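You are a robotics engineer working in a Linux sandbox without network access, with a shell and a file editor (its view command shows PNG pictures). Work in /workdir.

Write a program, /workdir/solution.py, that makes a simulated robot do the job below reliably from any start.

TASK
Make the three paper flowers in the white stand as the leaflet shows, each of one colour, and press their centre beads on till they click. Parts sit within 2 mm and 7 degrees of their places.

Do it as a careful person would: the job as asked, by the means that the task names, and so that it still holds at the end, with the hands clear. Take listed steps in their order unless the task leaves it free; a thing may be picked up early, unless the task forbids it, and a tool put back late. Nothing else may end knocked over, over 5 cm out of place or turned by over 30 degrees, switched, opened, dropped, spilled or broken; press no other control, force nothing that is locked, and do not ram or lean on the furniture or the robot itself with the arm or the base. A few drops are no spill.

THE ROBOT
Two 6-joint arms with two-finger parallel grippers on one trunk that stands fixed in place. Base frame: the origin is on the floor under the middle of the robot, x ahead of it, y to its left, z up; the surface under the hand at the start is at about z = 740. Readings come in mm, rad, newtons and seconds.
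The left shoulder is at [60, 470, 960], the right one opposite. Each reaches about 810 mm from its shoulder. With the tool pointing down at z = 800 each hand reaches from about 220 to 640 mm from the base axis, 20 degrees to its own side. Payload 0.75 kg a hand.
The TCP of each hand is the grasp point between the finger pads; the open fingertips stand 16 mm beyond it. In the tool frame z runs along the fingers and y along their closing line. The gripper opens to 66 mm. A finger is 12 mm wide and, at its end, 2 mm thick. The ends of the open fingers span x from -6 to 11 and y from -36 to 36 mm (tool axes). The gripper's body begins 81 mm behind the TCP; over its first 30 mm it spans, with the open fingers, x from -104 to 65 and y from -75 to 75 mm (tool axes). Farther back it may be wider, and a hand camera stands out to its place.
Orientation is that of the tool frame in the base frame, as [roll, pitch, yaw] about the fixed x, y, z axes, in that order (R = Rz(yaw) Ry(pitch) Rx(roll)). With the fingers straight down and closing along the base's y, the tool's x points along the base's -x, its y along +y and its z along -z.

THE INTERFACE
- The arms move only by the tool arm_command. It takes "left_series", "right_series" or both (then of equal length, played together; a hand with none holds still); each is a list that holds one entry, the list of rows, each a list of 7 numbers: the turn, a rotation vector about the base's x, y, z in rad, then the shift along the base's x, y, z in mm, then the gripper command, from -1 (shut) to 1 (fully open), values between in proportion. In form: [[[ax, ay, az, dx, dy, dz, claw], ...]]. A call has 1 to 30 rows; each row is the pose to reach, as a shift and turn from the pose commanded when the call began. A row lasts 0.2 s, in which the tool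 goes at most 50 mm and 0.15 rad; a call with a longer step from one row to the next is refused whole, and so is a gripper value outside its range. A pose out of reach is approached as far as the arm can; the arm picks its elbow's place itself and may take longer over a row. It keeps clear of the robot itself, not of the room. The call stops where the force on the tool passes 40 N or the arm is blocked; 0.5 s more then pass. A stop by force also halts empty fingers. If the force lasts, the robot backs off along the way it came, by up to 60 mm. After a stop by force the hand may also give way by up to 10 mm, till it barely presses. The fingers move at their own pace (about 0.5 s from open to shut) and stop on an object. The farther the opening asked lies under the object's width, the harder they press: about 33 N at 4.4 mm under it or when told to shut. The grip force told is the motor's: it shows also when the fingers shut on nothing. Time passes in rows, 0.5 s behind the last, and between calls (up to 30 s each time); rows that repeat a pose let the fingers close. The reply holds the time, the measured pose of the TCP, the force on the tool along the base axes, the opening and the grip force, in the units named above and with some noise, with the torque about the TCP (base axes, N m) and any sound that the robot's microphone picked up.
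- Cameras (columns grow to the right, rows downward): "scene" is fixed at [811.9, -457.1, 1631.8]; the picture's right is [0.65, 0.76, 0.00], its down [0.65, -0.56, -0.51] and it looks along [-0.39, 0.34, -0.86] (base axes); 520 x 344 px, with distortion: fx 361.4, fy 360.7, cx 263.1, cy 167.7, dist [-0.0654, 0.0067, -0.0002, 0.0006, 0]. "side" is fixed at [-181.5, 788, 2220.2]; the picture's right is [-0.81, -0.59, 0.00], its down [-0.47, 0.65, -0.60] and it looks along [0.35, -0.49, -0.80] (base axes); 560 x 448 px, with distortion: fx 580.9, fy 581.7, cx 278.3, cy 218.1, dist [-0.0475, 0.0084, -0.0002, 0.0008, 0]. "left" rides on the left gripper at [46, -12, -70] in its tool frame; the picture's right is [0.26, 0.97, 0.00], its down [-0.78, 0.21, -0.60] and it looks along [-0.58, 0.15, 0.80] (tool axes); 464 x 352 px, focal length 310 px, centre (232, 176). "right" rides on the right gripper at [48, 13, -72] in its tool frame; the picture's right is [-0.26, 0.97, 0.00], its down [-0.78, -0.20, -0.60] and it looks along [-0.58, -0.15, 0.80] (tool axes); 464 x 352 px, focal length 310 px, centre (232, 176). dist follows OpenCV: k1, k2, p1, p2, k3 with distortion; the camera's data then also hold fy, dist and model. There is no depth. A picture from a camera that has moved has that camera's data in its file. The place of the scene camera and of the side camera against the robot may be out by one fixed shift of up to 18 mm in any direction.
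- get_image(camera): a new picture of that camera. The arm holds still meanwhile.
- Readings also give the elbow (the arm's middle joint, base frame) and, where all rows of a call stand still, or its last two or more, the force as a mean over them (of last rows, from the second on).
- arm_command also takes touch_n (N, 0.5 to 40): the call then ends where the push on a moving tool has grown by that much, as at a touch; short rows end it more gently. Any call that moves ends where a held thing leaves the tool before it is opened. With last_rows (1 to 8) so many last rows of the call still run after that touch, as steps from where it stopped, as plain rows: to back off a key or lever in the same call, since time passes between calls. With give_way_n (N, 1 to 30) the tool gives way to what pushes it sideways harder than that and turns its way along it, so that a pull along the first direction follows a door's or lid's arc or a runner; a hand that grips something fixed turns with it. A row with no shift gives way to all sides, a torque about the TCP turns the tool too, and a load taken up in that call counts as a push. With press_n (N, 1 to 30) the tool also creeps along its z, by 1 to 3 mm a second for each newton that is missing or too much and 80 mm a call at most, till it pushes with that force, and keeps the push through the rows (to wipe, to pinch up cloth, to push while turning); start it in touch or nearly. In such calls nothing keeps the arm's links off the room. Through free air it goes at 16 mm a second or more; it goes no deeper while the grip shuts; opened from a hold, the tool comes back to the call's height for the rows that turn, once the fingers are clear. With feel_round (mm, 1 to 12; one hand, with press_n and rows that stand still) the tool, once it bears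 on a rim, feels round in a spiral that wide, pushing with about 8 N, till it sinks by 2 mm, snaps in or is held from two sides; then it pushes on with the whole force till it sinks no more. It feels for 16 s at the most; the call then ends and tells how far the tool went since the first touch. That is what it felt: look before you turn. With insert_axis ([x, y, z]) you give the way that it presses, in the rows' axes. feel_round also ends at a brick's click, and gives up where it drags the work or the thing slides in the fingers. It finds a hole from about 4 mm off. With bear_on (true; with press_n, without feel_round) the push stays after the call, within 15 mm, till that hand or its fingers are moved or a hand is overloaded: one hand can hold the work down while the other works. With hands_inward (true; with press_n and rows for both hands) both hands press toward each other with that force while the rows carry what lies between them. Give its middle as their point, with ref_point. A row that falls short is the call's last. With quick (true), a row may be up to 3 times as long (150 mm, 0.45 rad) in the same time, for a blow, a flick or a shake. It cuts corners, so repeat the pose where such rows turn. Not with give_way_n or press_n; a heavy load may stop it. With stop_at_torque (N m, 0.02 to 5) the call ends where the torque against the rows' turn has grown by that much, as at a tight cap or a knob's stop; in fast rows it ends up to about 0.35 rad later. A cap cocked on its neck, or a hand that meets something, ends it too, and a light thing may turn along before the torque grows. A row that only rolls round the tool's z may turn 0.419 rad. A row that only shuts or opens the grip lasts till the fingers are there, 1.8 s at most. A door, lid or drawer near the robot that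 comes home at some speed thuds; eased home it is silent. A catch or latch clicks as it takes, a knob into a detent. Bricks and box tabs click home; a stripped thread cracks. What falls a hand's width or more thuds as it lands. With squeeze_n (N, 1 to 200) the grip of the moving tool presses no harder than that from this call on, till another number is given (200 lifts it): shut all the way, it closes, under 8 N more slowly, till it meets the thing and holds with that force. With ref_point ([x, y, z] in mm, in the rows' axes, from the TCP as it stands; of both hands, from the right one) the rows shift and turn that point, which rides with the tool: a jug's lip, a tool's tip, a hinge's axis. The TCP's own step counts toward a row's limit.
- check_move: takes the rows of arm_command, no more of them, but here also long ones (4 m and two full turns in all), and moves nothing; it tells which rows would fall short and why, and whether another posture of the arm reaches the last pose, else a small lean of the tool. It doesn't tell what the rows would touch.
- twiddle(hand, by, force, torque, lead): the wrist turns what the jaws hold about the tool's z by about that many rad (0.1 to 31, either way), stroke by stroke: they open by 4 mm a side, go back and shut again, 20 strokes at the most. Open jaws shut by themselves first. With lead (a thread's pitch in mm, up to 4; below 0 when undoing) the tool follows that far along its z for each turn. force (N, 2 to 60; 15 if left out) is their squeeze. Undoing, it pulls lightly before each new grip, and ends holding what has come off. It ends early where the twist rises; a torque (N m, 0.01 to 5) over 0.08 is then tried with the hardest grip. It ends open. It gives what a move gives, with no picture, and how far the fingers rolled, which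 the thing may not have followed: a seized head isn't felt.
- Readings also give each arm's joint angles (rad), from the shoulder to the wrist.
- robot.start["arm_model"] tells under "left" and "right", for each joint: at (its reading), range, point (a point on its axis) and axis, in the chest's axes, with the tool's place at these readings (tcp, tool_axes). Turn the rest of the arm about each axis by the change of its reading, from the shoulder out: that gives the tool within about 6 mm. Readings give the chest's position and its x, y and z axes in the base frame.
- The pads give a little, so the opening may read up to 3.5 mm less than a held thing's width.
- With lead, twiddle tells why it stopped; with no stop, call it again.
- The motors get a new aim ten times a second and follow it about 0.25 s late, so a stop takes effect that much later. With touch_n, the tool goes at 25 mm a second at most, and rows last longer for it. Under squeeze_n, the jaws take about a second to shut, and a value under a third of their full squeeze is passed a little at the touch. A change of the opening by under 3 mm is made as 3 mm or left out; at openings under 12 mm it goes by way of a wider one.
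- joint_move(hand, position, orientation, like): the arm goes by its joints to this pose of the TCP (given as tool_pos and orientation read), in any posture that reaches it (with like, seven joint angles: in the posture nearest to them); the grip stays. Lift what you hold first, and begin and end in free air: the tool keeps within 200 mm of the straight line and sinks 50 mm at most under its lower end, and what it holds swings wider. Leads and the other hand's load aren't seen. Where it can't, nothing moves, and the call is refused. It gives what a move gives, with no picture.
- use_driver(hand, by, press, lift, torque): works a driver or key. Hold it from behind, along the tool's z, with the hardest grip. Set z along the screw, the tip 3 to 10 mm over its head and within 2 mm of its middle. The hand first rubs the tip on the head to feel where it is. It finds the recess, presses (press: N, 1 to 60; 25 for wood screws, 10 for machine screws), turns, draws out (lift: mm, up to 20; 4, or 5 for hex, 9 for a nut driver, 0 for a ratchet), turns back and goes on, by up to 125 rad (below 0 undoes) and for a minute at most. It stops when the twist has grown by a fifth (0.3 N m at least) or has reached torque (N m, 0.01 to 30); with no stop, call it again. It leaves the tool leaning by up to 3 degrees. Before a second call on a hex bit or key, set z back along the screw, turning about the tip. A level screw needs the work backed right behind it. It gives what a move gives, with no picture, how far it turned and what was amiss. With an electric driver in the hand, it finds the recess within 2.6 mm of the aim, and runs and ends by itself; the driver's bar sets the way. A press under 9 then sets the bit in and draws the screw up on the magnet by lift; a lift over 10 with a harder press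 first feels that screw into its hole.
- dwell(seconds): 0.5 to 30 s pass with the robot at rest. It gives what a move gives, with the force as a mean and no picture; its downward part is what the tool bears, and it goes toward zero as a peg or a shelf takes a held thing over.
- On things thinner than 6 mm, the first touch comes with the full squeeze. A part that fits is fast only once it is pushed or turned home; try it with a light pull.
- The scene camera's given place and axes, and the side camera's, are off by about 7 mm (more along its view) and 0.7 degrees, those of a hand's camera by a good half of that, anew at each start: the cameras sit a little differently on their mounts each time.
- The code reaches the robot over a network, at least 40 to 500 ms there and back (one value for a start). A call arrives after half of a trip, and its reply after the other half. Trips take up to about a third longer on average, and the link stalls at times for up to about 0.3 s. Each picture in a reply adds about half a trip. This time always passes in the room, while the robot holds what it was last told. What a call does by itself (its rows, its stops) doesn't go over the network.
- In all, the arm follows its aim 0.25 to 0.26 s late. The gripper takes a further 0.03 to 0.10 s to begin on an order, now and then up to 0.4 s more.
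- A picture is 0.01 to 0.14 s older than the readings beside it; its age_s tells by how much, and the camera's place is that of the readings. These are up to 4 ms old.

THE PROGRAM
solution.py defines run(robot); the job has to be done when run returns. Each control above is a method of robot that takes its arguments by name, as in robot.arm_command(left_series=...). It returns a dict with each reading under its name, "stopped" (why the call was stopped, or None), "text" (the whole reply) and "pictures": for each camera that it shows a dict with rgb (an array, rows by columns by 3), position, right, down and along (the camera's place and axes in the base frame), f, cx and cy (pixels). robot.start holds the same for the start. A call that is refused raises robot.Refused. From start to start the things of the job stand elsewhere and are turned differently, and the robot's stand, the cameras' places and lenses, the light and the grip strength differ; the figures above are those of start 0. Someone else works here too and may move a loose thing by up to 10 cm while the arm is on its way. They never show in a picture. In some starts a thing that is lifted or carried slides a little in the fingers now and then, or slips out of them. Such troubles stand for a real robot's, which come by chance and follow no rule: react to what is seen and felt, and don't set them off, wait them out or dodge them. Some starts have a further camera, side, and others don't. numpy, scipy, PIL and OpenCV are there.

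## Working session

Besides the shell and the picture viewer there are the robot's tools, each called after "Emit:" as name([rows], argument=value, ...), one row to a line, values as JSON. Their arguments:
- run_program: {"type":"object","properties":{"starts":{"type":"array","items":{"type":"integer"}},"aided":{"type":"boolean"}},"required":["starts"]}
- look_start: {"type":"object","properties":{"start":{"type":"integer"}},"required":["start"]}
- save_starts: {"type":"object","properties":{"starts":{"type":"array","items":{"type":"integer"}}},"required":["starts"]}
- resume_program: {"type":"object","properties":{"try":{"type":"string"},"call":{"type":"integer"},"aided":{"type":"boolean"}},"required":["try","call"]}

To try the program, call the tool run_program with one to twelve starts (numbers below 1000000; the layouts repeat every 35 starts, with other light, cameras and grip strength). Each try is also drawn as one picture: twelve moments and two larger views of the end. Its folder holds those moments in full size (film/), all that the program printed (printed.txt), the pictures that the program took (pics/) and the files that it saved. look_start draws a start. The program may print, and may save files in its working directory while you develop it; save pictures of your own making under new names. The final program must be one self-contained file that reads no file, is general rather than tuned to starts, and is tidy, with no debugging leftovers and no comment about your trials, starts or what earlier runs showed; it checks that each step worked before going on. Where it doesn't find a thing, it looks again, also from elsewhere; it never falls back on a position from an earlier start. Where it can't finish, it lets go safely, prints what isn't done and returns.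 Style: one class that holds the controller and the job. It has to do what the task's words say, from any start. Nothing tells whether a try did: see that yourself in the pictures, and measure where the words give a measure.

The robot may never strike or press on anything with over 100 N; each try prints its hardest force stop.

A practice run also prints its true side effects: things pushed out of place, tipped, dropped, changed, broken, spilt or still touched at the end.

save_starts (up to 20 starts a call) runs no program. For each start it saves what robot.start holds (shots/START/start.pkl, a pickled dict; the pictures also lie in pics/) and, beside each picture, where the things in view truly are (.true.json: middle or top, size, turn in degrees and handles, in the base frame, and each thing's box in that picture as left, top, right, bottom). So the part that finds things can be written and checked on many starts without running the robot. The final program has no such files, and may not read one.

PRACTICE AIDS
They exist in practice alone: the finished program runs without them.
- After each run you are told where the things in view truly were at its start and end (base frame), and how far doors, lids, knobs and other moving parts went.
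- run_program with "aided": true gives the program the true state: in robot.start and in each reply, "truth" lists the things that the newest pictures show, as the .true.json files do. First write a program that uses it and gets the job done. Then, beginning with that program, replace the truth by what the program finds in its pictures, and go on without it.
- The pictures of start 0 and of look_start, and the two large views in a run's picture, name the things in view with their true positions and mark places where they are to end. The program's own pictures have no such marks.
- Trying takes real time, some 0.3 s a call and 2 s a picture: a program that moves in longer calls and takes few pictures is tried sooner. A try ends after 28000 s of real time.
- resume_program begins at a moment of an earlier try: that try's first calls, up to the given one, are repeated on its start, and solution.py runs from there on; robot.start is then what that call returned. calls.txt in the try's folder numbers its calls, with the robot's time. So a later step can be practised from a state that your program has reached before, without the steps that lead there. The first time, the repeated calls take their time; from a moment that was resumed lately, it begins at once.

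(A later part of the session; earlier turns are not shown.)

```bash
cd /workdir && cat src/j_job.py
```

```text
    # ------------------------------------------------------------ the steps

    def lay_card(self, side, _):
        """Drops the card into the stand's recess, which two of its holes tell the place of."""
        hover = shifted(self.tool_for(side, "card", None), self.stand.pose[:3, 3] + 18 * UP)
        holes = {}
        for x in (-PITCH, PITCH, 0.0):
            hole = self.sight(side, hover, find_hole, apply(self.stand.pose, [x, 0, -RECESS]), 8) if len(holes) < 2 else None
            if hole is not None:
                holes[x] = hole
        if len(holes) < 2:
            raise RuntimeError("there is no view past the card")
        low, high = sorted(holes)
        along = holes[high] - holes[low]
        if abs(length(along) - (high - low)) > 2.5:
            self.stand.sure = False
            raise RuntimeError("the stand's holes don't agree")
        middle = (holes[low] + holes[high] - (low + high) * unit(along)) / 2
        self.move_stand(frame(middle + RECESS * UP, rotation(2, heading(along))))
        self.travel(side, shifted(self.tool_for(side, "card", None), self.stand.pose[:3, 3] + 18 * UP))
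        self.fit_load(self.look(side))
        tool = shifted(self.tool_for(side, "card", None), self.release_pose("card", None)[:3, 3])
        self.lower(side, tool, (5, 0), -1)
        self.let_go(side, self.seat("card", None), 6)
        self.rise(side, 20)

    def settle_card(self, *_):
        """Looks at the card in the stand, and draws each of its ends into the recess if it lies on the rim."""
        ends = box_corners((-87, 87), [0], [RECESS])
        for left in range(5, -1, -1):
            for shot in self.views_of(apply(self.stand.pose, box_corners(np.linspace(-105, 105, 9), (-34, 34), [0])), 230):
                rim = find_rim(shot, self.stand.pose)
                if rim is not None:
                    break
            else:
                self.stand.sure = False
                raise RuntimeError("the stand isn't where it was")
            seat = shifted(rim, -RECESS * UP)
            card, miss = fit(SHAPES["card"], ["green"], seat, [shot], (5, 0.01, 1e-4, 0.05), (4, 2, 0, 0))
            self.move_stand(frame(on_level(shot, project(shot, rim[:3, 3]), STAND_Z), rim[:3, :3]))
            offsets = apply(invert(seat) @ card, ends) - ends
            print('card seat', offsets.round(1).tolist(), round(float(miss), 3), 'rim z', rim[2, 3].round(1))  # DEBUG
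            if miss > FAIR_MISS["card"] or length(offsets).max() > 14:
                return False
            if np.abs(offsets).max() < (0.85 if left > 3 else 1.1) or not left:
                return length(offsets).max() < 2
            worst = np.argmax(length(offsets))
            shift = -self.stand.pose[:3, :3] @ offsets[worst]
            self.nudge(apply(self.seat("card", None), ends[worst] + offsets[worst] + UP), shift + 0.4 * unit(shift))

    def plant(self, side, flower):
        """Stands a stem in its hole, while the other hand watches its foot."""
        hole, tool = self.line_up(side, flower, find_card_hole, apply(self.stand.pose, [flower.x, 0, -RECESS]), 5, 16)
        self.travel(side, shifted(tool, 16 * UP))
        foot, tried, watched = self.arms[side].held.pose[:3, 3], [], False
        for guess in (0, 3, -3, 6, -6):
            for _ in range(2):
                posted = watched or (len(tried) < 4 and self.post_watcher(side, hole, tried))
                self.fit_load(self.look(side))
                watched = posted and self.watch_stem(side, hole)
                if watched or not posted:
                    break
            tool = self.upright_at(side, hole + (0 if watched else guess) * unit(np.cross(tool[:3, 1], UP)))
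            left = self.lower(side, tool, (9, 5.5, 1, -4.5), RECESS)
            if left > 1.8:
                self.jiggle(side)
                left = self.lower(side, tool, [-4.5], RECESS)
            if self.went_in(side, left) and self.went_in(side, self.lower(side, tool, (-9, -ENTRY), RECESS)):
                self.let_go(side, self.seat("stem", flower))
                self.rise(side, 65)
                return
            print('peck missed')  # DEBUG
            self.glide(side, shifted(tool, 16 * UP), foot, 5.0, force=np.zeros(3))
        raise RuntimeError("the stem missed its hole")

    def find_tip(self, shot, flower):
        """Notes how a flower's stem leans; returns whether the picture shows the tip of its pin."""
        top = find_pin(shot, self.pin_top(flower), 9)
        if top is not None:
            flower.lean = flower.lean + top - self.pin_top(flower)
        print('lean', flower.colour, None if top is None else flower.lean.round(1))  # DEBUG
        return top is not None

    def check_stem(self, _, flower):
        """Whether a stem's pin is seen over its hole."""
        flower.lean = np.zeros(3)
        return any(self.find_tip(shot, flower) for shot in self.close_views(self.pin_top(flower)))

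    def over_pin(self, side, flower):
        """Leads the held part onto the tip of a flower's pin; returns the tool's pose with the part's foot at the tip."""
        held, nominal = self.arms[side].held, self.pin_top(flower) - flower.lean
        height = max(self.pin_top(each)[2] for each in self.flowers) - nominal[2] + 10
        top, tool = self.line_up(side, flower, find_pin, self.pin_top(flower), 8, height)
        flower.lean, under = top - nominal, self.laid_under(held.part.kind, flower)
        if under.kind != "stem":
            seat = self.on_pin(under.kind, flower)
            pose, plainness = find_spin(self.past_load(self.arms[side].shot), under.kind, seat)
            if plainness > 0.45 and abs(turn_between(seat, pose)[2]) > 1.4 * ASKEW:
                under.sure = False
                raise RuntimeError(f"the {NAMES[under.kind]} has turned")
        self.travel(side, shifted(tool, 13 * UP))
        self.lower(side, tool, (7, 4), 0)
        if held.part.kind != "bead":
            shot = self.look(side)
            seen = find_pin_under(shot, shot.tool @ held.pose, SHAPES[held.part.kind].hub, top)
            flower.lean, tool = seen - nominal, shifted(tool, seen - top)
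        if not self.went_in(side, self.lower(side, tool, (2, 0, -2, -4.5), 0)):
            raise RuntimeError(f"the {NAMES[held.part.kind]} missed the pin")
        return tool

    def pin_shows(self, side, flower):
        """Whether the pin's top is seen in or over the held part's hub."""
        shot = self.look(side)
        pose = shot.tool @ self.arms[side].held.pose
        return find_pin(shot, apply(pose, apply(invert(pose), self.pin_top(flower)) * UP), 4) is not None

    @staticmethod
    def right_up(flower):
        """Notes that a leaning pin is being brought back near its place; returns the shift that does so."""
        shift = -flower.lean * max(1 - 1.5 / max(length(flower.lean), 1e-6), 0)
        flower.lean = flower.lean + shift
        return shift

    def thread(self, side, flower):
        """Threads a collar or a cup onto a flower's pin."""
        kind = self.arms[side].held.part.kind
        tool = shifted(self.over_pin(side, flower), self.right_up(flower))
        depth = self.pin_top(flower)[2] - self.release_pose(kind, flower)[2, 3]
        self.lower(side, tool, np.linspace(-4.5, -depth, int(depth / 7) + 2)[1:], 0)
        if not self.pin_shows(side, flower):
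            raise RuntimeError(f"the {NAMES[kind]} isn't on the pin")
        self.leave_petals(side, flower)

    def leave_petals(self, side, flower):
        kind = self.arms[side].held.part.kind
        self.let_go(side, self.on_pin(kind, flower), TWISTS[kind].gape - TWISTS[kind].width)
        self.rise(side, 7, 3.5)
        self.rise(side, self.pin_top(flower)[2] + 22 - apply(self.tool_pose(side), FINGERTIPS)[2])

    def check_petals(self, part, flower):
        """Whether a cup or collar is seen uppermost on its pin. One that is askew is turned, and looked at again."""
        for shot in self.close_views(self.pin_top(flower)):
            pose = find_petals(shot, part.kind, part.colour, self.on_pin(part.kind, flower)) if self.find_tip(shot, flower) else None
            if pose is not None:
                break
        else:
            return False
        goal = frame(pose[:3, 3] + UP, self.seat(part.kind, flower)[:3, :3])
        if abs(turn_between(pose, goal)[2]) < ASKEW:
            return True
        side = self.take_hold(part, pose, goal)
        grasp = self.arms[side].held.pose
        try:
            self.glide(side, frame(apply(self.tool_pose(side) @ grasp, UP), goal[:3, :3]) @ invert(grasp), grasp[:3, 3], force=np.zeros(3))
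        finally:
            self.leave_petals(side, flower)
        raise RuntimeError(f"the {NAMES[part.kind]} lay askew")

    def press(self, side, spot):
        """Bears down on a spot with the held bead, harder and harder till it clicks, and eases off again.

        The commands lead the soft joints by what they give under each force.
        """
        arm, foot = self.arms[side], self.arms[side].held.pose[:3, 3]
        self.shut(side, 200)
        start, aims = arm.aim, [arm.aim]
        for force in range(3, 34, 3):
            start = shifted(start, 0.9 * (spot - apply(self.tool_pose(side), foot)) * [1, 1, 0])
            aims.append(forward(side, inverse(side, start) + give_under(side, arm.joints, foot, -force * UP)))
            self.send(side, aims[-1:] * 2)
            print('press', force, arm.held.part.clicked, (apply(self.tool_pose(side), foot) - spot).round(1), arm.opening)  # DEBUG
            if arm.held.part.clicked:
                break
        self.send(side, aims[::-1])
        print('eased', (apply(self.tool_pose(side), foot) - spot).round(1))  # DEBUG

    def fasten(self, side, flower, spin=0.0):
        """Presses the held bead home unless it has clicked, and leaves the flower upright, turned by an angle."""
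        held, seat = self.arms[side].held, self.on_pin("bead", flower)
        try:
            if not held.part.clicked:
                self.press(side, seat[:3, 3])
            for angle in (spin, 0.0):
                pose = self.tool_pose(side) @ held.pose
                goal = frame([*seat[:2, 3], pose[2, 3]], rotation(2, angle) @ pose[:3, :3])
                if angle or length(goal[:3, 3] - pose[:3, 3]) > 1:
                    self.glide(side, goal @ invert(held.pose), held.pose[:3, 3], 3.0, force=np.zeros(3))
            print('upright', (self.tool_pose(side) @ held.pose - seat)[:3, 3].round(1))  # DEBUG
        finally:
            self.leave_bead(side, flower)

    def leave_bead(self, side, flower):
        """Lets go of a bead and backs out of the small cup, with the fingers narrowed so that they can't wedge in it."""
        table, seat = TWISTS["bead"], self.on_pin("large", flower)
        self.let_go(side, self.on_pin("bead", flower), table.gape - table.width)
        for _ in range(3):
            self.rise(side, 7, 3.5)
            self.open_to(side, max(self.arms[side].opening - 3.2, table.width + 1))
            self.rise(side, 7, 3.5)
            bloom = find_bloom(self.look(side), flower.colour, seat)
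            if bloom is None or bloom[2, 3] < seat[2, 3] + 4.5:
                break
            self.glide(side, shifted(self.tool_pose(side), (seat - bloom)[:3, 3] + UP), pace=3.5, force=np.zeros(3))
            self.open_to(side, table.gape)
        self.rise(side, 22)
        self.open_to(side, 50)

    def cap(self, side, flower):
        """Puts a bead on a flower's pin and presses it till it clicks."""
        tool = shifted(self.over_pin(side, flower), self.right_up(flower))
        self.lower(side, tool, [STACK["bead"][0] - STEM], 0)
        self.fasten(side, flower)

    def check_bead(self, part, flower):
        """Whether a bead is seen on its flower. One that hasn't clicked, or a flower that isn't straight, is seen to."""
        seat = self.seat("bead", flower)
        for shot in self.close_views(self.pin_top(flower)):
            pose, miss = fit(SHAPES["bead"], ["brown"], self.on_pin("bead", flower), [shot], (5, 1e-3, 1e-4, 1e-4), (8, 4, 2, 0, 0))
            print('bead', flower.colour, (pose - seat)[:3, 3].round(1), 'miss %.2f' % miss, part.clicked)  # DEBUG
            if miss < FAIR_MISS["bead"]:
                flower.lean = (pose - seat)[:3, 3] * [1, 1, 0]
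                bloom = find_bloom(shot, flower.colour, self.on_pin("large", flower))
                if bloom is not None:
                    break
        else:
            return False
        small, plainness = find_spin(shot, "small", self.on_pin("small", flower))
        spins = [turn_between(cup, seat)[2] for cup in [bloom, small][:1 + (plainness > 0.3)]]
        print('spins', np.degrees(spins).round(1), plainness.round(2))  # DEBUG
        spin = np.mean(spins) if np.abs(spins).max() > ASKEW and abs(np.mean(spins)) > ASKEW / 2 else 0.0
        if length(flower.lean) > ASLANT:
            self.locate_stand()
            flower.lean = (pose - self.seat("bead", flower))[:3, 3] * [1, 1, 0]
        if part.clicked and not spin and length(flower.lean) < ASLANT:
            return True
        side = self.take_hold(part, pose, pose @ frame(axes=rotation(2, spin)))
        flower.lean = np.zeros(3)
        self.fasten(side, flower, spin)
        raise RuntimeError(f"the {flower.colour} flower wasn't straight and fast")

    def confirm(self, part, flower):
        """Makes sure that a part is in its place; if it isn't, the part under it is in doubt too."""
        check = {"card": self.settle_card, "stem": self.check_stem, "bead": self.check_bead}.get(part.kind, self.check_petals)
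        part.sure = check(part, flower)
        if part.sure:
            return
        if flower and self.locate_stand():
            raise RuntimeError("the stand has moved")
        if flower and part.kind != "stem":
            self.laid_under(part.kind, flower).sure = False
        part.last, part.pose, part.placed, part.clicked = part.pose[:3, 3] * [1, 1, 0] + STAND_Z * UP, None, None, False
        raise RuntimeError(f"the {NAMES[part.kind]} isn't in its place")

    def advance(self, kind, flower):
        """Does the next thing toward putting one part in its place."""
        side = next((side for side, arm in self.arms.items() if arm.held), None)
        parts = [part for part in self.parts if part.kind == kind and not part.placed
                 and (kind not in CUPS or part.colour == flower.colour)]
        if kind == "stem" and self.stem_in(flower):
            self.stem_in(flower).placed = flower
        laid = self.laid(kind, flower)
        if not self.stand.sure:
            self.locate_stand()
        elif side:
            self.deliver(side, flower, not laid and any(part is self.arms[side].held.part for part in parts))
        elif laid:
            self.confirm(laid, flower)
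        else:
            known = [part for part in parts if part.pose is not None]
            part = self.choose(known, flower) if known else parts[0]
            if part.sure:
                self.pick(part, self.plan(part, flower))
            else:
                self.locate(part)

    def deliver(self, side, flower, due):
        """Puts the held part in its place if it is due there and held fit for that; else puts it down."""
        held = self.arms[side].held
        held.tries += 1
        if held.detours or held.tries > TRIES_PER_GRASP or not due:
            self.put_down(side, flower)
            return
        try:
            {"card": self.lay_card, "stem": self.plant, "bead": self.cap}.get(held.part.kind, self.thread)(side, flower)
        finally:
            if not self.arms[side].held:
                held.part.placed = flower or self.stand

    def attempt(self, action, *arguments):
        """Runs an action, after getting over the last mishap; returns whether it went without one."""
        try:
            if self.troubled:
                self.back_off()
                self.troubled = False
            action(*arguments)
        except (RuntimeError, self.robot.Refused) as trouble:
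            print(f"Trouble: {trouble}.")
            self.troubled = True
        return not self.troubled

    def open_steps(self):
        parts = [self.laid(step.kind, step.flower) for step in self.steps]
        return [step for step, part in zip(self.steps, parts) if not (part and part.sure)]

    def follow_leaflet(self):
        """Always works on the first step that is still open. A flower that can't be finished is left as it is."""
        while True:
            stuck = [step.flower for step in self.open_steps() if step.patience <= 0]
            step = next((step for step in self.open_steps() if all(flower and flower is not step.flower for flower in stuck)), None)
            if step is None:
                return
            step.patience -= 0.2 if self.attempt(self.advance, step.kind, step.flower) else 1

    def withdraw(self):
        """Puts down what a hand still holds and takes both hands away."""
        for side, arm in self.arms.items():
            if arm.held:
                self.put_down(side, self.flowers[-1])
            if not arm.parked:
                self.park(side)

    def work(self):
        """Makes the flowers, and looks each of them over once more at the end."""
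        if self.stand.sure or any(self.attempt(self.survey) for _ in range(3)):
            self.follow_leaflet()
            for part in self.parts:
                part.sure &= part.kind != "bead"
            self.follow_leaflet()
        any(self.attempt(self.withdraw) for _ in range(4))
        for step in self.open_steps():
            print(f"Not done: the {NAMES[step.kind]}" + (f" of the {step.flower.colour} flower." if step.flower else "."))
        if not self.open_steps():
            print("The three flowers are made.")
```

```bash
cd /workdir && sed -n '200,229p' src/f_move.py && sed -n '1,100p' src/i_skills.py
```

```text
            gaps.append(apply(poses @ held.pose, shape.balls[:, :3])[..., 2].min(-1) - BOARD_Z - 4)
        gaps = np.min(gaps, 0)
        np.minimum.at(gaps, pairs[0], near - obstacles[pairs[1], 3])
        return gaps

    def look(self, side):
        """A picture from the hand's camera, with the camera's true place."""
        arm, picture = self.arms[side], self.robot.get_image(camera=side)["pictures"][side]
        shot = Record(side=side, image=(picture["rgb"] / arm.white).astype(np.float32), joints=arm.joints,
                      opening=arm.opening, focal=picture["f"], centre=np.array([picture["cx"], picture["cy"]]) - 0.5,
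                      tool=self.tool_pose(side), masks={})
        shot.pose = shot.tool @ arm.model.mount
        shot.clear = self.past_fingers(shot)
        arm.shot = shot
        return shot

    def look_round(self, side, offset):
        """Takes one hand's pictures of the whole table, from its usual places shifted by an offset."""
        shots = []
        self.set_opening(side, OPEN)
        for *place, azimuth, tilt in OVERVIEW[side]:
            azimuth = np.radians(azimuth) + heading(place - SHOULDER[side])
            self.travel(side, within_reach(side, frame(place + offset, leaning(azimuth, np.radians(tilt)))))
            shots.append(self.look(side))
        return shots

    def new_offset(self):
        """A shift that makes each round of pictures differ from those before it."""
        self.rounds += 1
        return apply(frame(axes=rotation(2, 2.4 * self.rounds)), [22.0, 0.0, 0.0]) * (self.rounds > 1)

    # ------------------------------------------------------------ handling

    def shut(self, side, squeeze):
        self.set_opening(side, 0)
        self.send(side, [self.arms[side].aim] * 2, squeeze_n=squeeze)

    def grips(self, side):
        """Whether the shut fingers stand as far apart as their part is wide."""
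        arm = self.arms[side]
        return max(0.8 * arm.held.width - 4, 2) < arm.opening < arm.held.width + 4

    def open_to(self, side, opening):
        """Moves the fingers gently to an opening."""
        arm = self.arms[side]
        self.set_opening(side, opening)
        self.send(side, [arm.aim] * 3, squeeze_n=5)
        if arm.opening < opening - 1.5:
            print('blocked', opening, arm.opening)  # DEBUG

    def let_go(self, side, pose, gap=12.0):
        """Opens the fingers by a gap and notes the pose that the part should drop into."""
        arm = self.arms[side]
        part, arm.held = arm.held.part, None
        part.pose = pose
        self.open_to(side, min(GRASPS[part.kind].width + gap, OPEN))

    def free_view(self, side, opening):
        """The pixels of a hand's picture that the fingers leave free at an opening."""
        return self.past_fingers(Record(**{**vars(self.arms[side].shot), "opening": opening}))

    def seen_from(self, side, poses, points):
        """Where points would lie in the hand's picture at other poses of the tool."""
        shot = self.arms[side].shot
        return project(shot, apply(shot.tool @ invert(poses), points))

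    def check_place(self, part, shot):
        """Corrects a loose part's pose from a close picture, and makes sure that it lies about as expected."""
        shape, before = SHAPES[part.kind], part.pose
        top = find_pin(shot, apply(before, STEM * UP), 6) if part.kind == "stem" and before[2, 2] > 0.5 else None
        if top is not None:
            part.sure, pose = True, frame(top - STEM * UP)
        else:
            view = self.alone(stalk_view(shot, before) if part.kind == "stem" else shot, part)
            pose, miss = refit(part.kind, part.colour, before, [view], 4)
            agrees = length(apply(pose, shape.hull) - apply(before, shape.hull)).max() < 4
            part.sure, pose = miss < FAIR_MISS[part.kind] + 0.15 * agrees, self.settled(part.kind, pose)
            print('check', part.kind, _p(before), '->', _p(pose), round(float(miss), 3))  # DEBUG
        if part.sure:
            part.pose = pose
        if not part.sure or length(apply(pose, shape.hull) - apply(before, shape.hull)).max() > 9:
            raise RuntimeError(f"the {NAMES[part.kind]} isn't where it was")

    def pick(self, part, plan):
        """Takes a part up, with a last look at it from just above."""
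        side, table = plan.side, GRASPS[part.kind]
        arm, tool = self.arms[side], part.pose @ plan.grasp
        body, (width, gape) = apply(part.pose, SHAPES[part.kind].hull), span(part.kind, part.pose, plan.slack)
        above = shifted(tool, max(45, body[:, 2].max() + 18 - apply(tool, FINGERTIPS)[2]) * UP)
        opening = OPEN if self.room(side, above[None], OPEN, self.obstacles())[0] > 12 else gape
        in_view = sample(self.free_view(side, opening), self.seen_from(side, above, body)).mean() > 0.6
        in_view = part.kind == "stem" or (looks_down(tool) and (in_view or part.kind == "card"))
        if not in_view:
            self.check_place(part, next(self.views_of(body, 140, 1), arm.shot))
        self.set_opening(side, opening)
        self.travel(side, above)
        if in_view:
            self.check_place(part, self.look(side))
        tool = part.pose @ plan.grasp
        self.set_opening(side, gape)
        self.steer(side, shifted(tool, 14 * UP), within=(1.5, 2.0), tries=2, pace=12.0)
        miss = self.steer(side, tool, tries=3, pace=6.0)
        part.sure = False
        if length(miss) > 3:
            raise RuntimeError(f"the fingers don't get round the {NAMES[part.kind]}")
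        self.shut(side, table.squeeze)
        off = invert(self.tool_pose(side)) @ tool
        centred = frame(apply(off, FINGERTIPS) * [1, 0, 1], turn(turn_between(frame(), off) * [0, 1, 0])) @ frame(-FINGERTIPS)
        arm.held = Record(part=part, pose=centred @ invert(plan.grasp), width=width, detours=plan.detours, tries=0)
        print('shut', part.kind, side, arm.opening, 'miss', miss.round(1), _p(tool))  # DEBUG
        if not self.grips(side):
            self.let_go(side, part.pose)
            raise RuntimeError(f"the fingers missed the {NAMES[part.kind]}")
        self.rise(side, 45 if part.kind == "stem" else 35, pace=6.0)
        self.fit_load(self.look(side))

    def past_load(self, shot):
        """The picture without what the hand holds."""
        held = self.arms[shot.side].held
        if not held:
            return shot
        shape = SHAPES[held.part.kind]
        return without(shot, apply(shot.tool @ held.pose, shape.hull + 1.5 * np.sign(shape.hull - shape.centre)))

    def fit_load(self, shot):
        """Finds how the part lies in the hand; returns whether the picture showed that well."""
        held = self.arms[shot.side].held
        part, pose = held.part, shot.tool @ held.pose
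        if not self.grips(shot.side):
            raise RuntimeError(f"the {NAMES[part.kind]} has slipped from the fingers")
```

View /workdir/runs/030_start36/film.png

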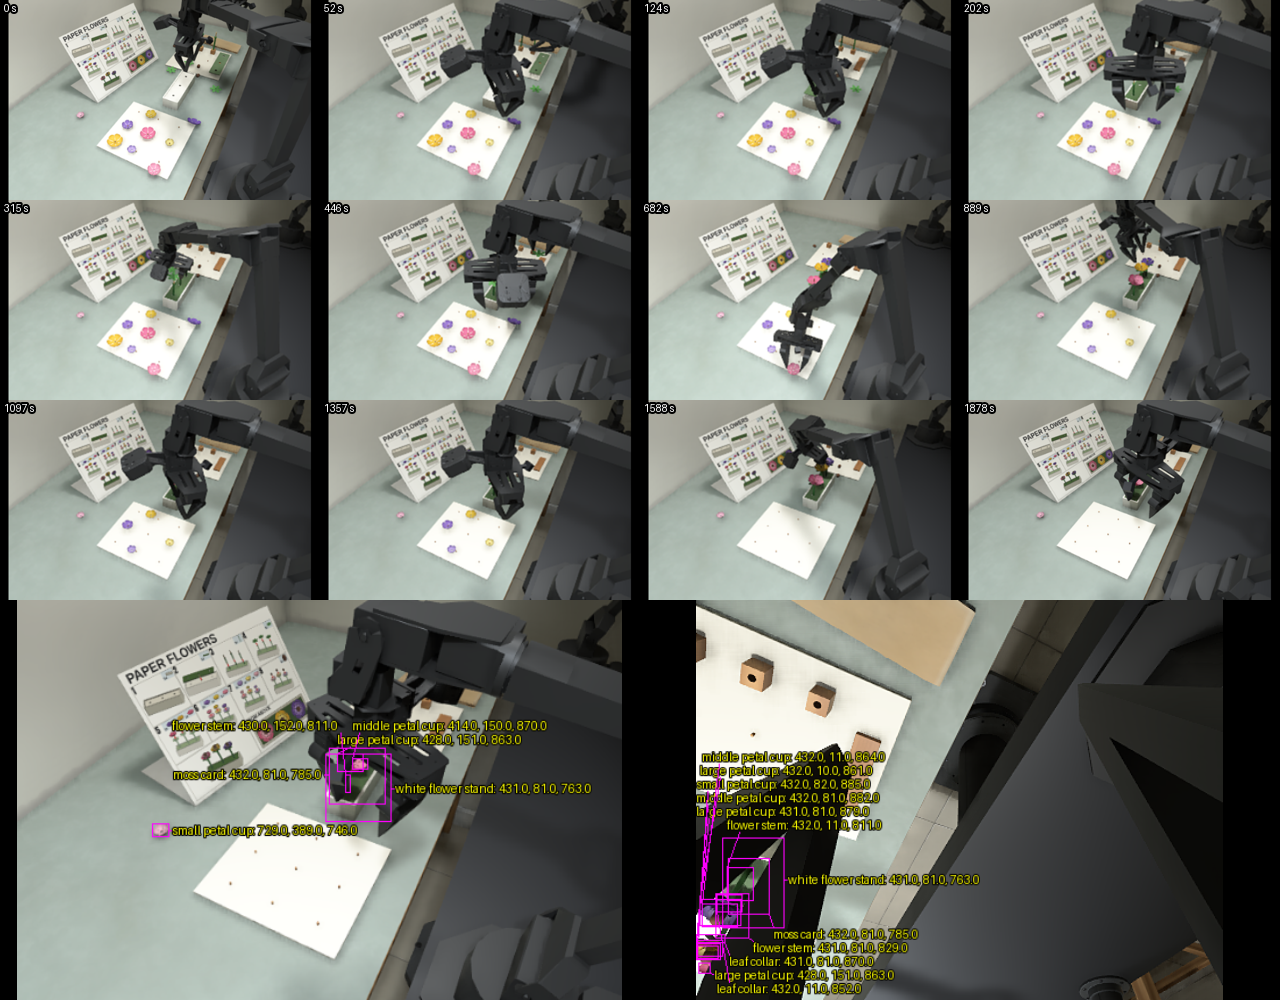

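```bash
cd /workdir && awk '/== call 37[0-9]/,/== call 43[0-9]/' runs/030_start36/trace.txt | cut -c1-220 | head -70
```

```text
(no output)
```

```bash
cd /workdir && cat > dev/seg.sh <<'E'
#!/bin/bash
# seg.sh run from to : the trace between two calls
awk -v a=$2 -v b=$3 '/^== call/{on=($3>=a && $3<=b)} on' /workdir/runs/$1/trace.txt | grep -v "^travel" | cut -c1-${W:-170}
E
chmod +x dev/seg.sh; dev/seg.sh 030_start36 385 420; echo; dev/seg.sh 030_start38 190 215;  dev/seg.sh 030_start38 400 430
```

```text
== call 393 t 666 large yellow
   pic 96 call 394 left close_views
pin score 1.0
lean yellow [ 0.5 -0.6  0. ]
petals large yellow spin -0.3 plain 0.88 True
== call 394 t 666 middle pink
plan middle left cost 1.4 take 0.2 grasp 0 direct
   pic 97 call 397 left pick
check middle [356.1, 463.7, 748.0] tilt 0.0 az 0 yaw 9.7 -> [356.4, 463.6, 752.5] tilt 0.0 az 0 yaw 9.7 0.034
shut middle left 41.2 miss [ 0.5 -0.4  0.2] [357.5, 457.0, 772.1] tilt 30.0 az 100 yaw 99.7
   pic 98 call 403 left pick
load middle moved [ 1.7  1.  -2.2] turn [ 2.2 -6.4 -0.6] miss 0.017 shown 0.91 41.2
== call 403 t 684 middle pink
   pic 99 call 405 left peek
load middle moved [ 0.1  0.  -0. ] turn [ 0. -0.  0.] miss 0.020 shown 0.90 41.2
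pin score 1.0
sight [0.1 1.1 0. ]
  [406] stopped in row 5 (left hand): the held thing left the tool; the commanded pose is now the measured one
Trouble: the left arm stopped (stopped in row 5 (left hand): the held thing left the tool; the commanded pose is now the measured one).
A middle cup has left the hand.
== call 409 t 696 middle pink
   pic 100 call 412 left views_of
loose pink [306. -20.] middle 0.018 [330.2, -16.5, 756.3] tilt 37.5 az -150 yaw 1.5
== call 412 t 700 middle pink
plan middle left cost 1.5 take 0.3 grasp 0 direct
   pic 101 call 414 left pick
check middle [330.2, -16.5, 756.3] tilt 37.5 az -150 yaw 1.5 -> [325.7, -14.5, 756.3] tilt 37.5 az -150 yaw 6.4 1.011
Trouble: the middle cup isn't where it was.
== call 415 t 708 middle pink
   pic 102 call 418 left views_of
   pic 103 call 421 left views_of
   pic 104 call 423 left views_of
   pic 105 call 426 left views_of
Trouble: a pink middle cup isn't seen.

== call 196 t 381 collar pink
   pic 59 call 197 right close_views
pin score 1.0
lean pink [-0.8  1.   0. ]
petals collar green spin -0.4 plain 0.78 True
== call 197 t 381 collar purple
plan collar right cost 3.6 take 3.2 grasp 52 direct
   pic 60 call 200 right pick
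check collar [478.7, -282.3, 748.0] tilt 0.0 az 0 yaw 44.0 -> [478.4, -282.6, 748.0] tilt 0.0 az 0 yaw 43.7 0.004
shut collar right 55.0 miss [-0.   0.3  1.5] [473.7, -263.5, 762.8] tilt 36.0 az -76 yaw -76.3
   pic 61 call 207 right pick
Trouble: the collar has slipped from the fingers.
A collar has left the hand.
== call 210 t 411 collar purple
plan collar right cost 3.6 take 3.3 grasp 52 direct
   pic 62 call 212 right pick
check collar [369.0, -130.0, 740.0] tilt 0.0 az 0 yaw 24.1 -> [370.4, -130.4, 740.0] tilt 0.0 az 0 yaw 37.3 1.005
Trouble: the collar isn't where it was.
== call 213 t 416 collar purple
   pic 63 call 215 right views_of
   pic 64 call 218 right views_of
loose green [ 450. -110.] collar 0.089 [454.9, -104.5, 739.6] tilt 3.0 az -156 yaw 21.8
== call 407 t 725 middle pink
   pic 108 call 408 left close_views
pin score 1.0
lean pink [-1.5  0.8  0. ]
petals middle pink spin 0.1 plain 0.83 True
== call 408 t 725 middle purple
plan middle left cost 2.8 take 1.1 grasp 10 direct
   pic 109 call 412 left pick
check middle [576.3, 255.9, 748.0] tilt 0.0 az 0 yaw 9.7 -> [575.1, 256.0, 748.0] tilt 0.0 az 0 yaw 9.4 0.021
shut middle left 41.4 miss [0.8 0.  1.3] [574.0, 262.8, 765.7] tilt 43.0 az -81 yaw -80.6
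   pic 110 call 419 left pick
load middle moved [0.6 0.2 3.4] turn [ 0.3 -4.6 -0.2] miss 0.021 shown 0.90 41.4
== call 419 t 752 middle purple
  [420] heard: thud
  [420] stopped in row 6 (left hand): the held thing left the tool; the commanded pose is now the measured one
Trouble: the left arm stopped (stopped in row 6 (left hand): the held thing left the tool; the commanded pose is now the measured one).
A middle cup has left the hand.
== call 422 t 758 middle purple
   pic 111 call 425 left views_of
   pic 112 call 428 left views_of
loose purple [620. 264.] middle 0.06 [621.5, 264.8, 741.3] tilt 13.6 az -3 yaw -0.0
== call 428 t 770 middle purple
plan middle left cost 2.6 take 0.9 grasp 10 direct
   pic 113 call 430 left pick
check middle [621.5, 264.8, 741.3] tilt 13.6 az -3 yaw -0.0 -> [622.1, 265.0, 738.1] tilt 13.7 az -10 yaw -1.2 0.068
Trouble: the fingers don't get round the middle cup.
```

```bash
cd /workdir && dev/seg.sh 030_start39 654 725; echo; dev/seg.sh 030_start38 675 825
```

```text
== call 654 t 1281 bead purple
put down [320.0, -188.0, 740.0] tilt 0.0 az 0 yaw 0.0 [318.3, -181.4, 763.2] tilt 47.1 az -75 yaw 105.0 9.2
== call 660 t 1298 bead purple
   pic 153 call 662 right views_of
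   pic 154 call 664 right views_of
loose brown [ 318. -182.] bead 0.036 [318.5, -182.5, 740.6] tilt 3.2 az 135 yaw 0.0
== call 664 t 1305 bead purple
plan bead right cost 1.5 take 0.3 grasp 2 direct
   pic 155 call 666 right pick
check bead [318.1, -182.1, 740.0] tilt 0.0 az 0 yaw 0.0 -> [317.9, -182.1, 740.0] tilt 0.0 az 0 yaw 0.0 0.035
shut bead right 14.0 miss [-0.4 -0.4 -0.9] [315.8, -174.2, 760.5] tilt 38.0 az -75 yaw -75.0
   pic 156 call 672 right pick
load bead moved [0.1 0.1 0. ] turn [-0. -0. -0.] miss 0.027 shown 0.81 14.0
== call 672 t 1320 bead purple
   pic 157 call 674 right peek
load bead moved [-0.1 -0.1 -0. ] turn [ 0. -0. -0.] miss 0.065 shown 0.81 14.0
pin score 0.92
sight [ 0.7 -0.5  0. ]
  lowered 7 [-0.4 -0.  -0.9]
  lowered 4 [ 0.6 -0.4  1.6]
  lowered 2 [ 0.2 -0.6 -0.1]
  lowered 0 [0.3 0.  0.4]
  lowered -2 [-0.5 -0.1 -0.5]
  lowered -4.5 [-0.6 -0.8 -1.5]
   pic 158 call 690 right went_in
load bead moved [ 0.  0. -0.] turn [ 0.  0. -0.] miss 0.113 shown 0.81 14.0
  lowered -9.2 [1.3 1.1 1.7]
press 3 False [-1.4 -0.3  1.4] 13.8
press 6 False [-3.  -0.9  1.3] 13.8
press 9 False [-3.8  1.   0.6] 13.8
  [696] heard: snap
press 12 True [-3.6  0.9 -2.1] 13.8
eased [-2.  -0.6 -2. ]
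upright [-0.5  1.5 -1.9]
   pic 159 call 704 right leave_bead
bloom purple [-2.5  2.  12.1] spin -7.1 miss 0.05
   pic 160 call 710 right leave_bead
bloom purple [-0.4  0.5 15.3] spin -6.7 miss 0.05
   pic 161 call 716 right leave_bead
bloom purple [-0.3 -1.3 13.8] spin -4.9 miss 0.05
  [720] heard: pop, thud
== call 720 t 1400 bead purple
   pic 162 call 721 right close_views
bead purple [-0.7 -0.6  0. ] miss 1.00 True
   pic 163 call 723 right views_of
bead purple [-0.7 -0.3 -0. ] miss 1.00 True
   pic 164 call 727 right views_of
bead purple [-0.4 -0.9  0. ] miss 1.00 True
   pic 165 call 729 right views_of
   pic 166 call 732 right views_of
   pic 167 call 734 right views_of
   pic 168 call 736 right views_of
rim [ 7.8 23.8] 8.8
stand [472.2, 28.5, 787.0] tilt 0.0 az 0 yaw 151.7 True
Trouble: the stand has moved.

== call 675 t 1321 bead pink
   pic 170 call 677 right peek
load bead moved [-0.1  0.1  0. ] turn [-0.  0.  0.] miss 0.006 shown 0.81 14.1
pin score 1.0
sight [ 1.7 -0.8  0. ]
  lowered 7 [-0.2 -0.3  0.3]
  lowered 4 [ 0.4 -0.1 -0.3]
  lowered 2 [ 0.4  0.2 -0. ]
  lowered 0 [-0.2  0.3  1.1]
  lowered -2 [0.1 0.4 1. ]
  lowered -4.5 [-0.  -0.7 -1.1]
   pic 171 call 689 right went_in
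load bead moved [ 0.1 -0.1  0. ] turn [-0.  0. -0.] miss 0.018 shown 0.82 14.1
  lowered -9.2 [ 0.9 -0.6  1.1]
press 3 False [-1.4  1.3  0.5] 13.6
press 6 False [-2.4  1.4  0.3] 13.6
press 9 False [-3.1  1.7 -0. ] 13.6
  [695] heard: snap
press 12 True [-3.4  0.8 -1. ] 13.6
eased [-0.1  0.9 -0. ]
upright [-0.1  0.9 -0. ]
   pic 172 call 701 right leave_bead
bloom pink [0.5 0.1 0.3] spin -2.0 miss 0.03
== call 703 t 1368 bead pink
   pic 173 call 704 right close_views
bead pink [-0.4  0.9  0. ] miss 0.06 True
bloom pink [ 0.4 -0.   0.5] spin -2.0 miss 0.03
spins [2.  2.4] 0.39
== call 704 t 1368 bead yellow
   pic 174 call 706 right views_of
   pic 175 call 710 right views_of
loose brown [ 714. -378.] bead 0.026 [714.5, -377.0, 742.4] tilt 4.1 az -170 yaw -0.2
== call 710 t 1384 bead yellow
plan bead right cost 1.2 take 0.3 grasp 0 direct
   pic 176 call 712 right pick
check bead [713.8, -377.1, 740.0] tilt 0.0 az 0 yaw -0.2 -> [714.3, -376.4, 740.0] tilt 0.0 az 0 yaw -0.2 0.003
shut bead right 14.3 miss [-0.   1.  -0.6] [707.4, -380.3, 761.6] tilt 30.0 az 30 yaw 29.8
   pic 177 call 718 right pick
load bead moved [0.6 0.4 0. ] turn [-0.  0.  0.] miss 0.013 shown 0.83 14.3
== call 718 t 1397 bead yellow
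   pic 178 call 720 right peek
load bead moved [-0.2 -0.   0. ] turn [-0. -0.  0.] miss 0.009 shown 0.83 14.3
pin score 0.96
sight [ 1.5 -0.4  0. ]
  lowered 7 [ 0.5 -0.1  1.3]
  lowered 4 [-0.1 -0.2 -0.6]
  lowered 2 [ 0.4 -0.3  0. ]
  lowered 0 [ 0.1 -0.2  0.1]
  lowered -2 [-0.1 -0.5 -0.7]
  lowered -4.5 [0.7 0.  0.7]
   pic 179 call 734 right went_in
load bead moved [0.1 0.1 0. ] turn [-0.  0. -0.] miss 0.008 shown 0.83 14.3
  lowered -9.2 [ 0.4 -0.2  0.9]
press 3 False [ 1.7 -1.3 -0.3] 13.6
press 6 False [ 0.7 -3.5 -0.5] 13.6
press 9 False [ 2.3 -5.9 -0.9] 13.6
press 12 False [ 3.5 -4.6 -1.1] 13.6
  [741] heard: snap
press 15 True [-3.9  1.8 -2. ] 13.6
eased [-0.6 -1.1 -0.6]
upright [-0.2 -0.8 -0.5]
   pic 180 call 748 right leave_bead
bloom yellow [-3.1  2.5 13.8] spin -6.8 miss 0.09
   pic 181 call 754 right leave_bead
bloom yellow [-2.   2.9 15.6] spin -4.8 miss 0.19
   pic 182 call 760 right leave_bead
bloom yellow [-7.1  1.6 18.2] spin -9.0 miss 0.23
blocked 50 23.5
== call 764 t 1468 bead yellow
   pic 183 call 765 right close_views
bead yellow [-10.9   7.6   0. ] miss 0.23 True
bloom yellow [ 1.3 -0.6 20.8] spin 10.0 miss 0.14
spins [-10.    7.5] 0.34
   pic 184 call 767 right views_of
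   pic 185 call 770 right views_of
   pic 186 call 772 right views_of
   pic 187 call 774 right views_of
rim [3.1 1.5] 4.5
rim [ 0.  11.7] 7.1
rim [ 0.9 10.1] 2.5
rim [ 1.  11.6] 4.4
stand [464.0, 14.0, 787.0] tilt 0.0 az 0 yaw 164.0 False
   pic 188 call 776 right take_hold
  [783] heard: pop
take hold bead right [ 0.8  6.6 19.3]
upright [ 0.  -1.5 -1.4]
   pic 189 call 793 right leave_bead
bloom yellow [-0.1  5.7 16.6] spin -15.3 miss 0.12
   pic 190 call 799 right leave_bead
bloom yellow [ 0.2  1.6 17.2] spin -17.9 miss 0.10
   pic 191 call 805 right leave_bead
bloom yellow [ 0.5  0.3 17.3] spin -18.2 miss 0.10
blocked 50 24.4
Trouble: the yellow flower wasn't straight and fast.
== call 809 t 1542 bead yellow
   pic 192 call 810 right close_views
bead yellow [-2.3  8.3  0. ] miss 0.49 True
   pic 193 call 812 right views_of
bead yellow [-8.5 -6.5  0. ] miss 0.31 True
   pic 194 call 814 right views_of
bead yellow [-15.  -4.   0.] miss 0.26 True
   pic 195 call 816 right views_of
   pic 196 call 818 right views_of
   pic 197 call 820 right views_of
   pic 198 call 822 right views_of
rim [ 0.9 17.7] 7.0
rim [ 2.5 16.9] 15.0
rim [ 4.9 16.3] 2.7
rim [ 6.9 13.6] 4.0
stand [483.5, 7.4, 787.0] tilt 0.0 az 0 yaw 164.3 True
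Trouble: the stand has moved.
== call 822 t 1561 bead yellow
   pic 199 call 824 right views_of
bead yellow [-9.8 -6.2  0. ] miss 0.31 True
  [825] heard: thud
   pic 200 call 828 right views_of
bead yellow [-0.1 -0.2 -0. ] miss 1.00 True
   pic 201 call 830 right views_of
   pic 202 call 833 right views_of
   pic 203 call 835 right views_of
   pic 204 call 837 right views_of
rim [5.6 1. ] 2.5
rim [ 0.  17.3] 8.9
rim [ 1.3 18.1] 0.3
rim [ 1.4 16.2] 2.8
stand [464.0, 14.0, 787.0] tilt 0.0 az 0 yaw 164.0 False
Trouble: the stand has moved.
```

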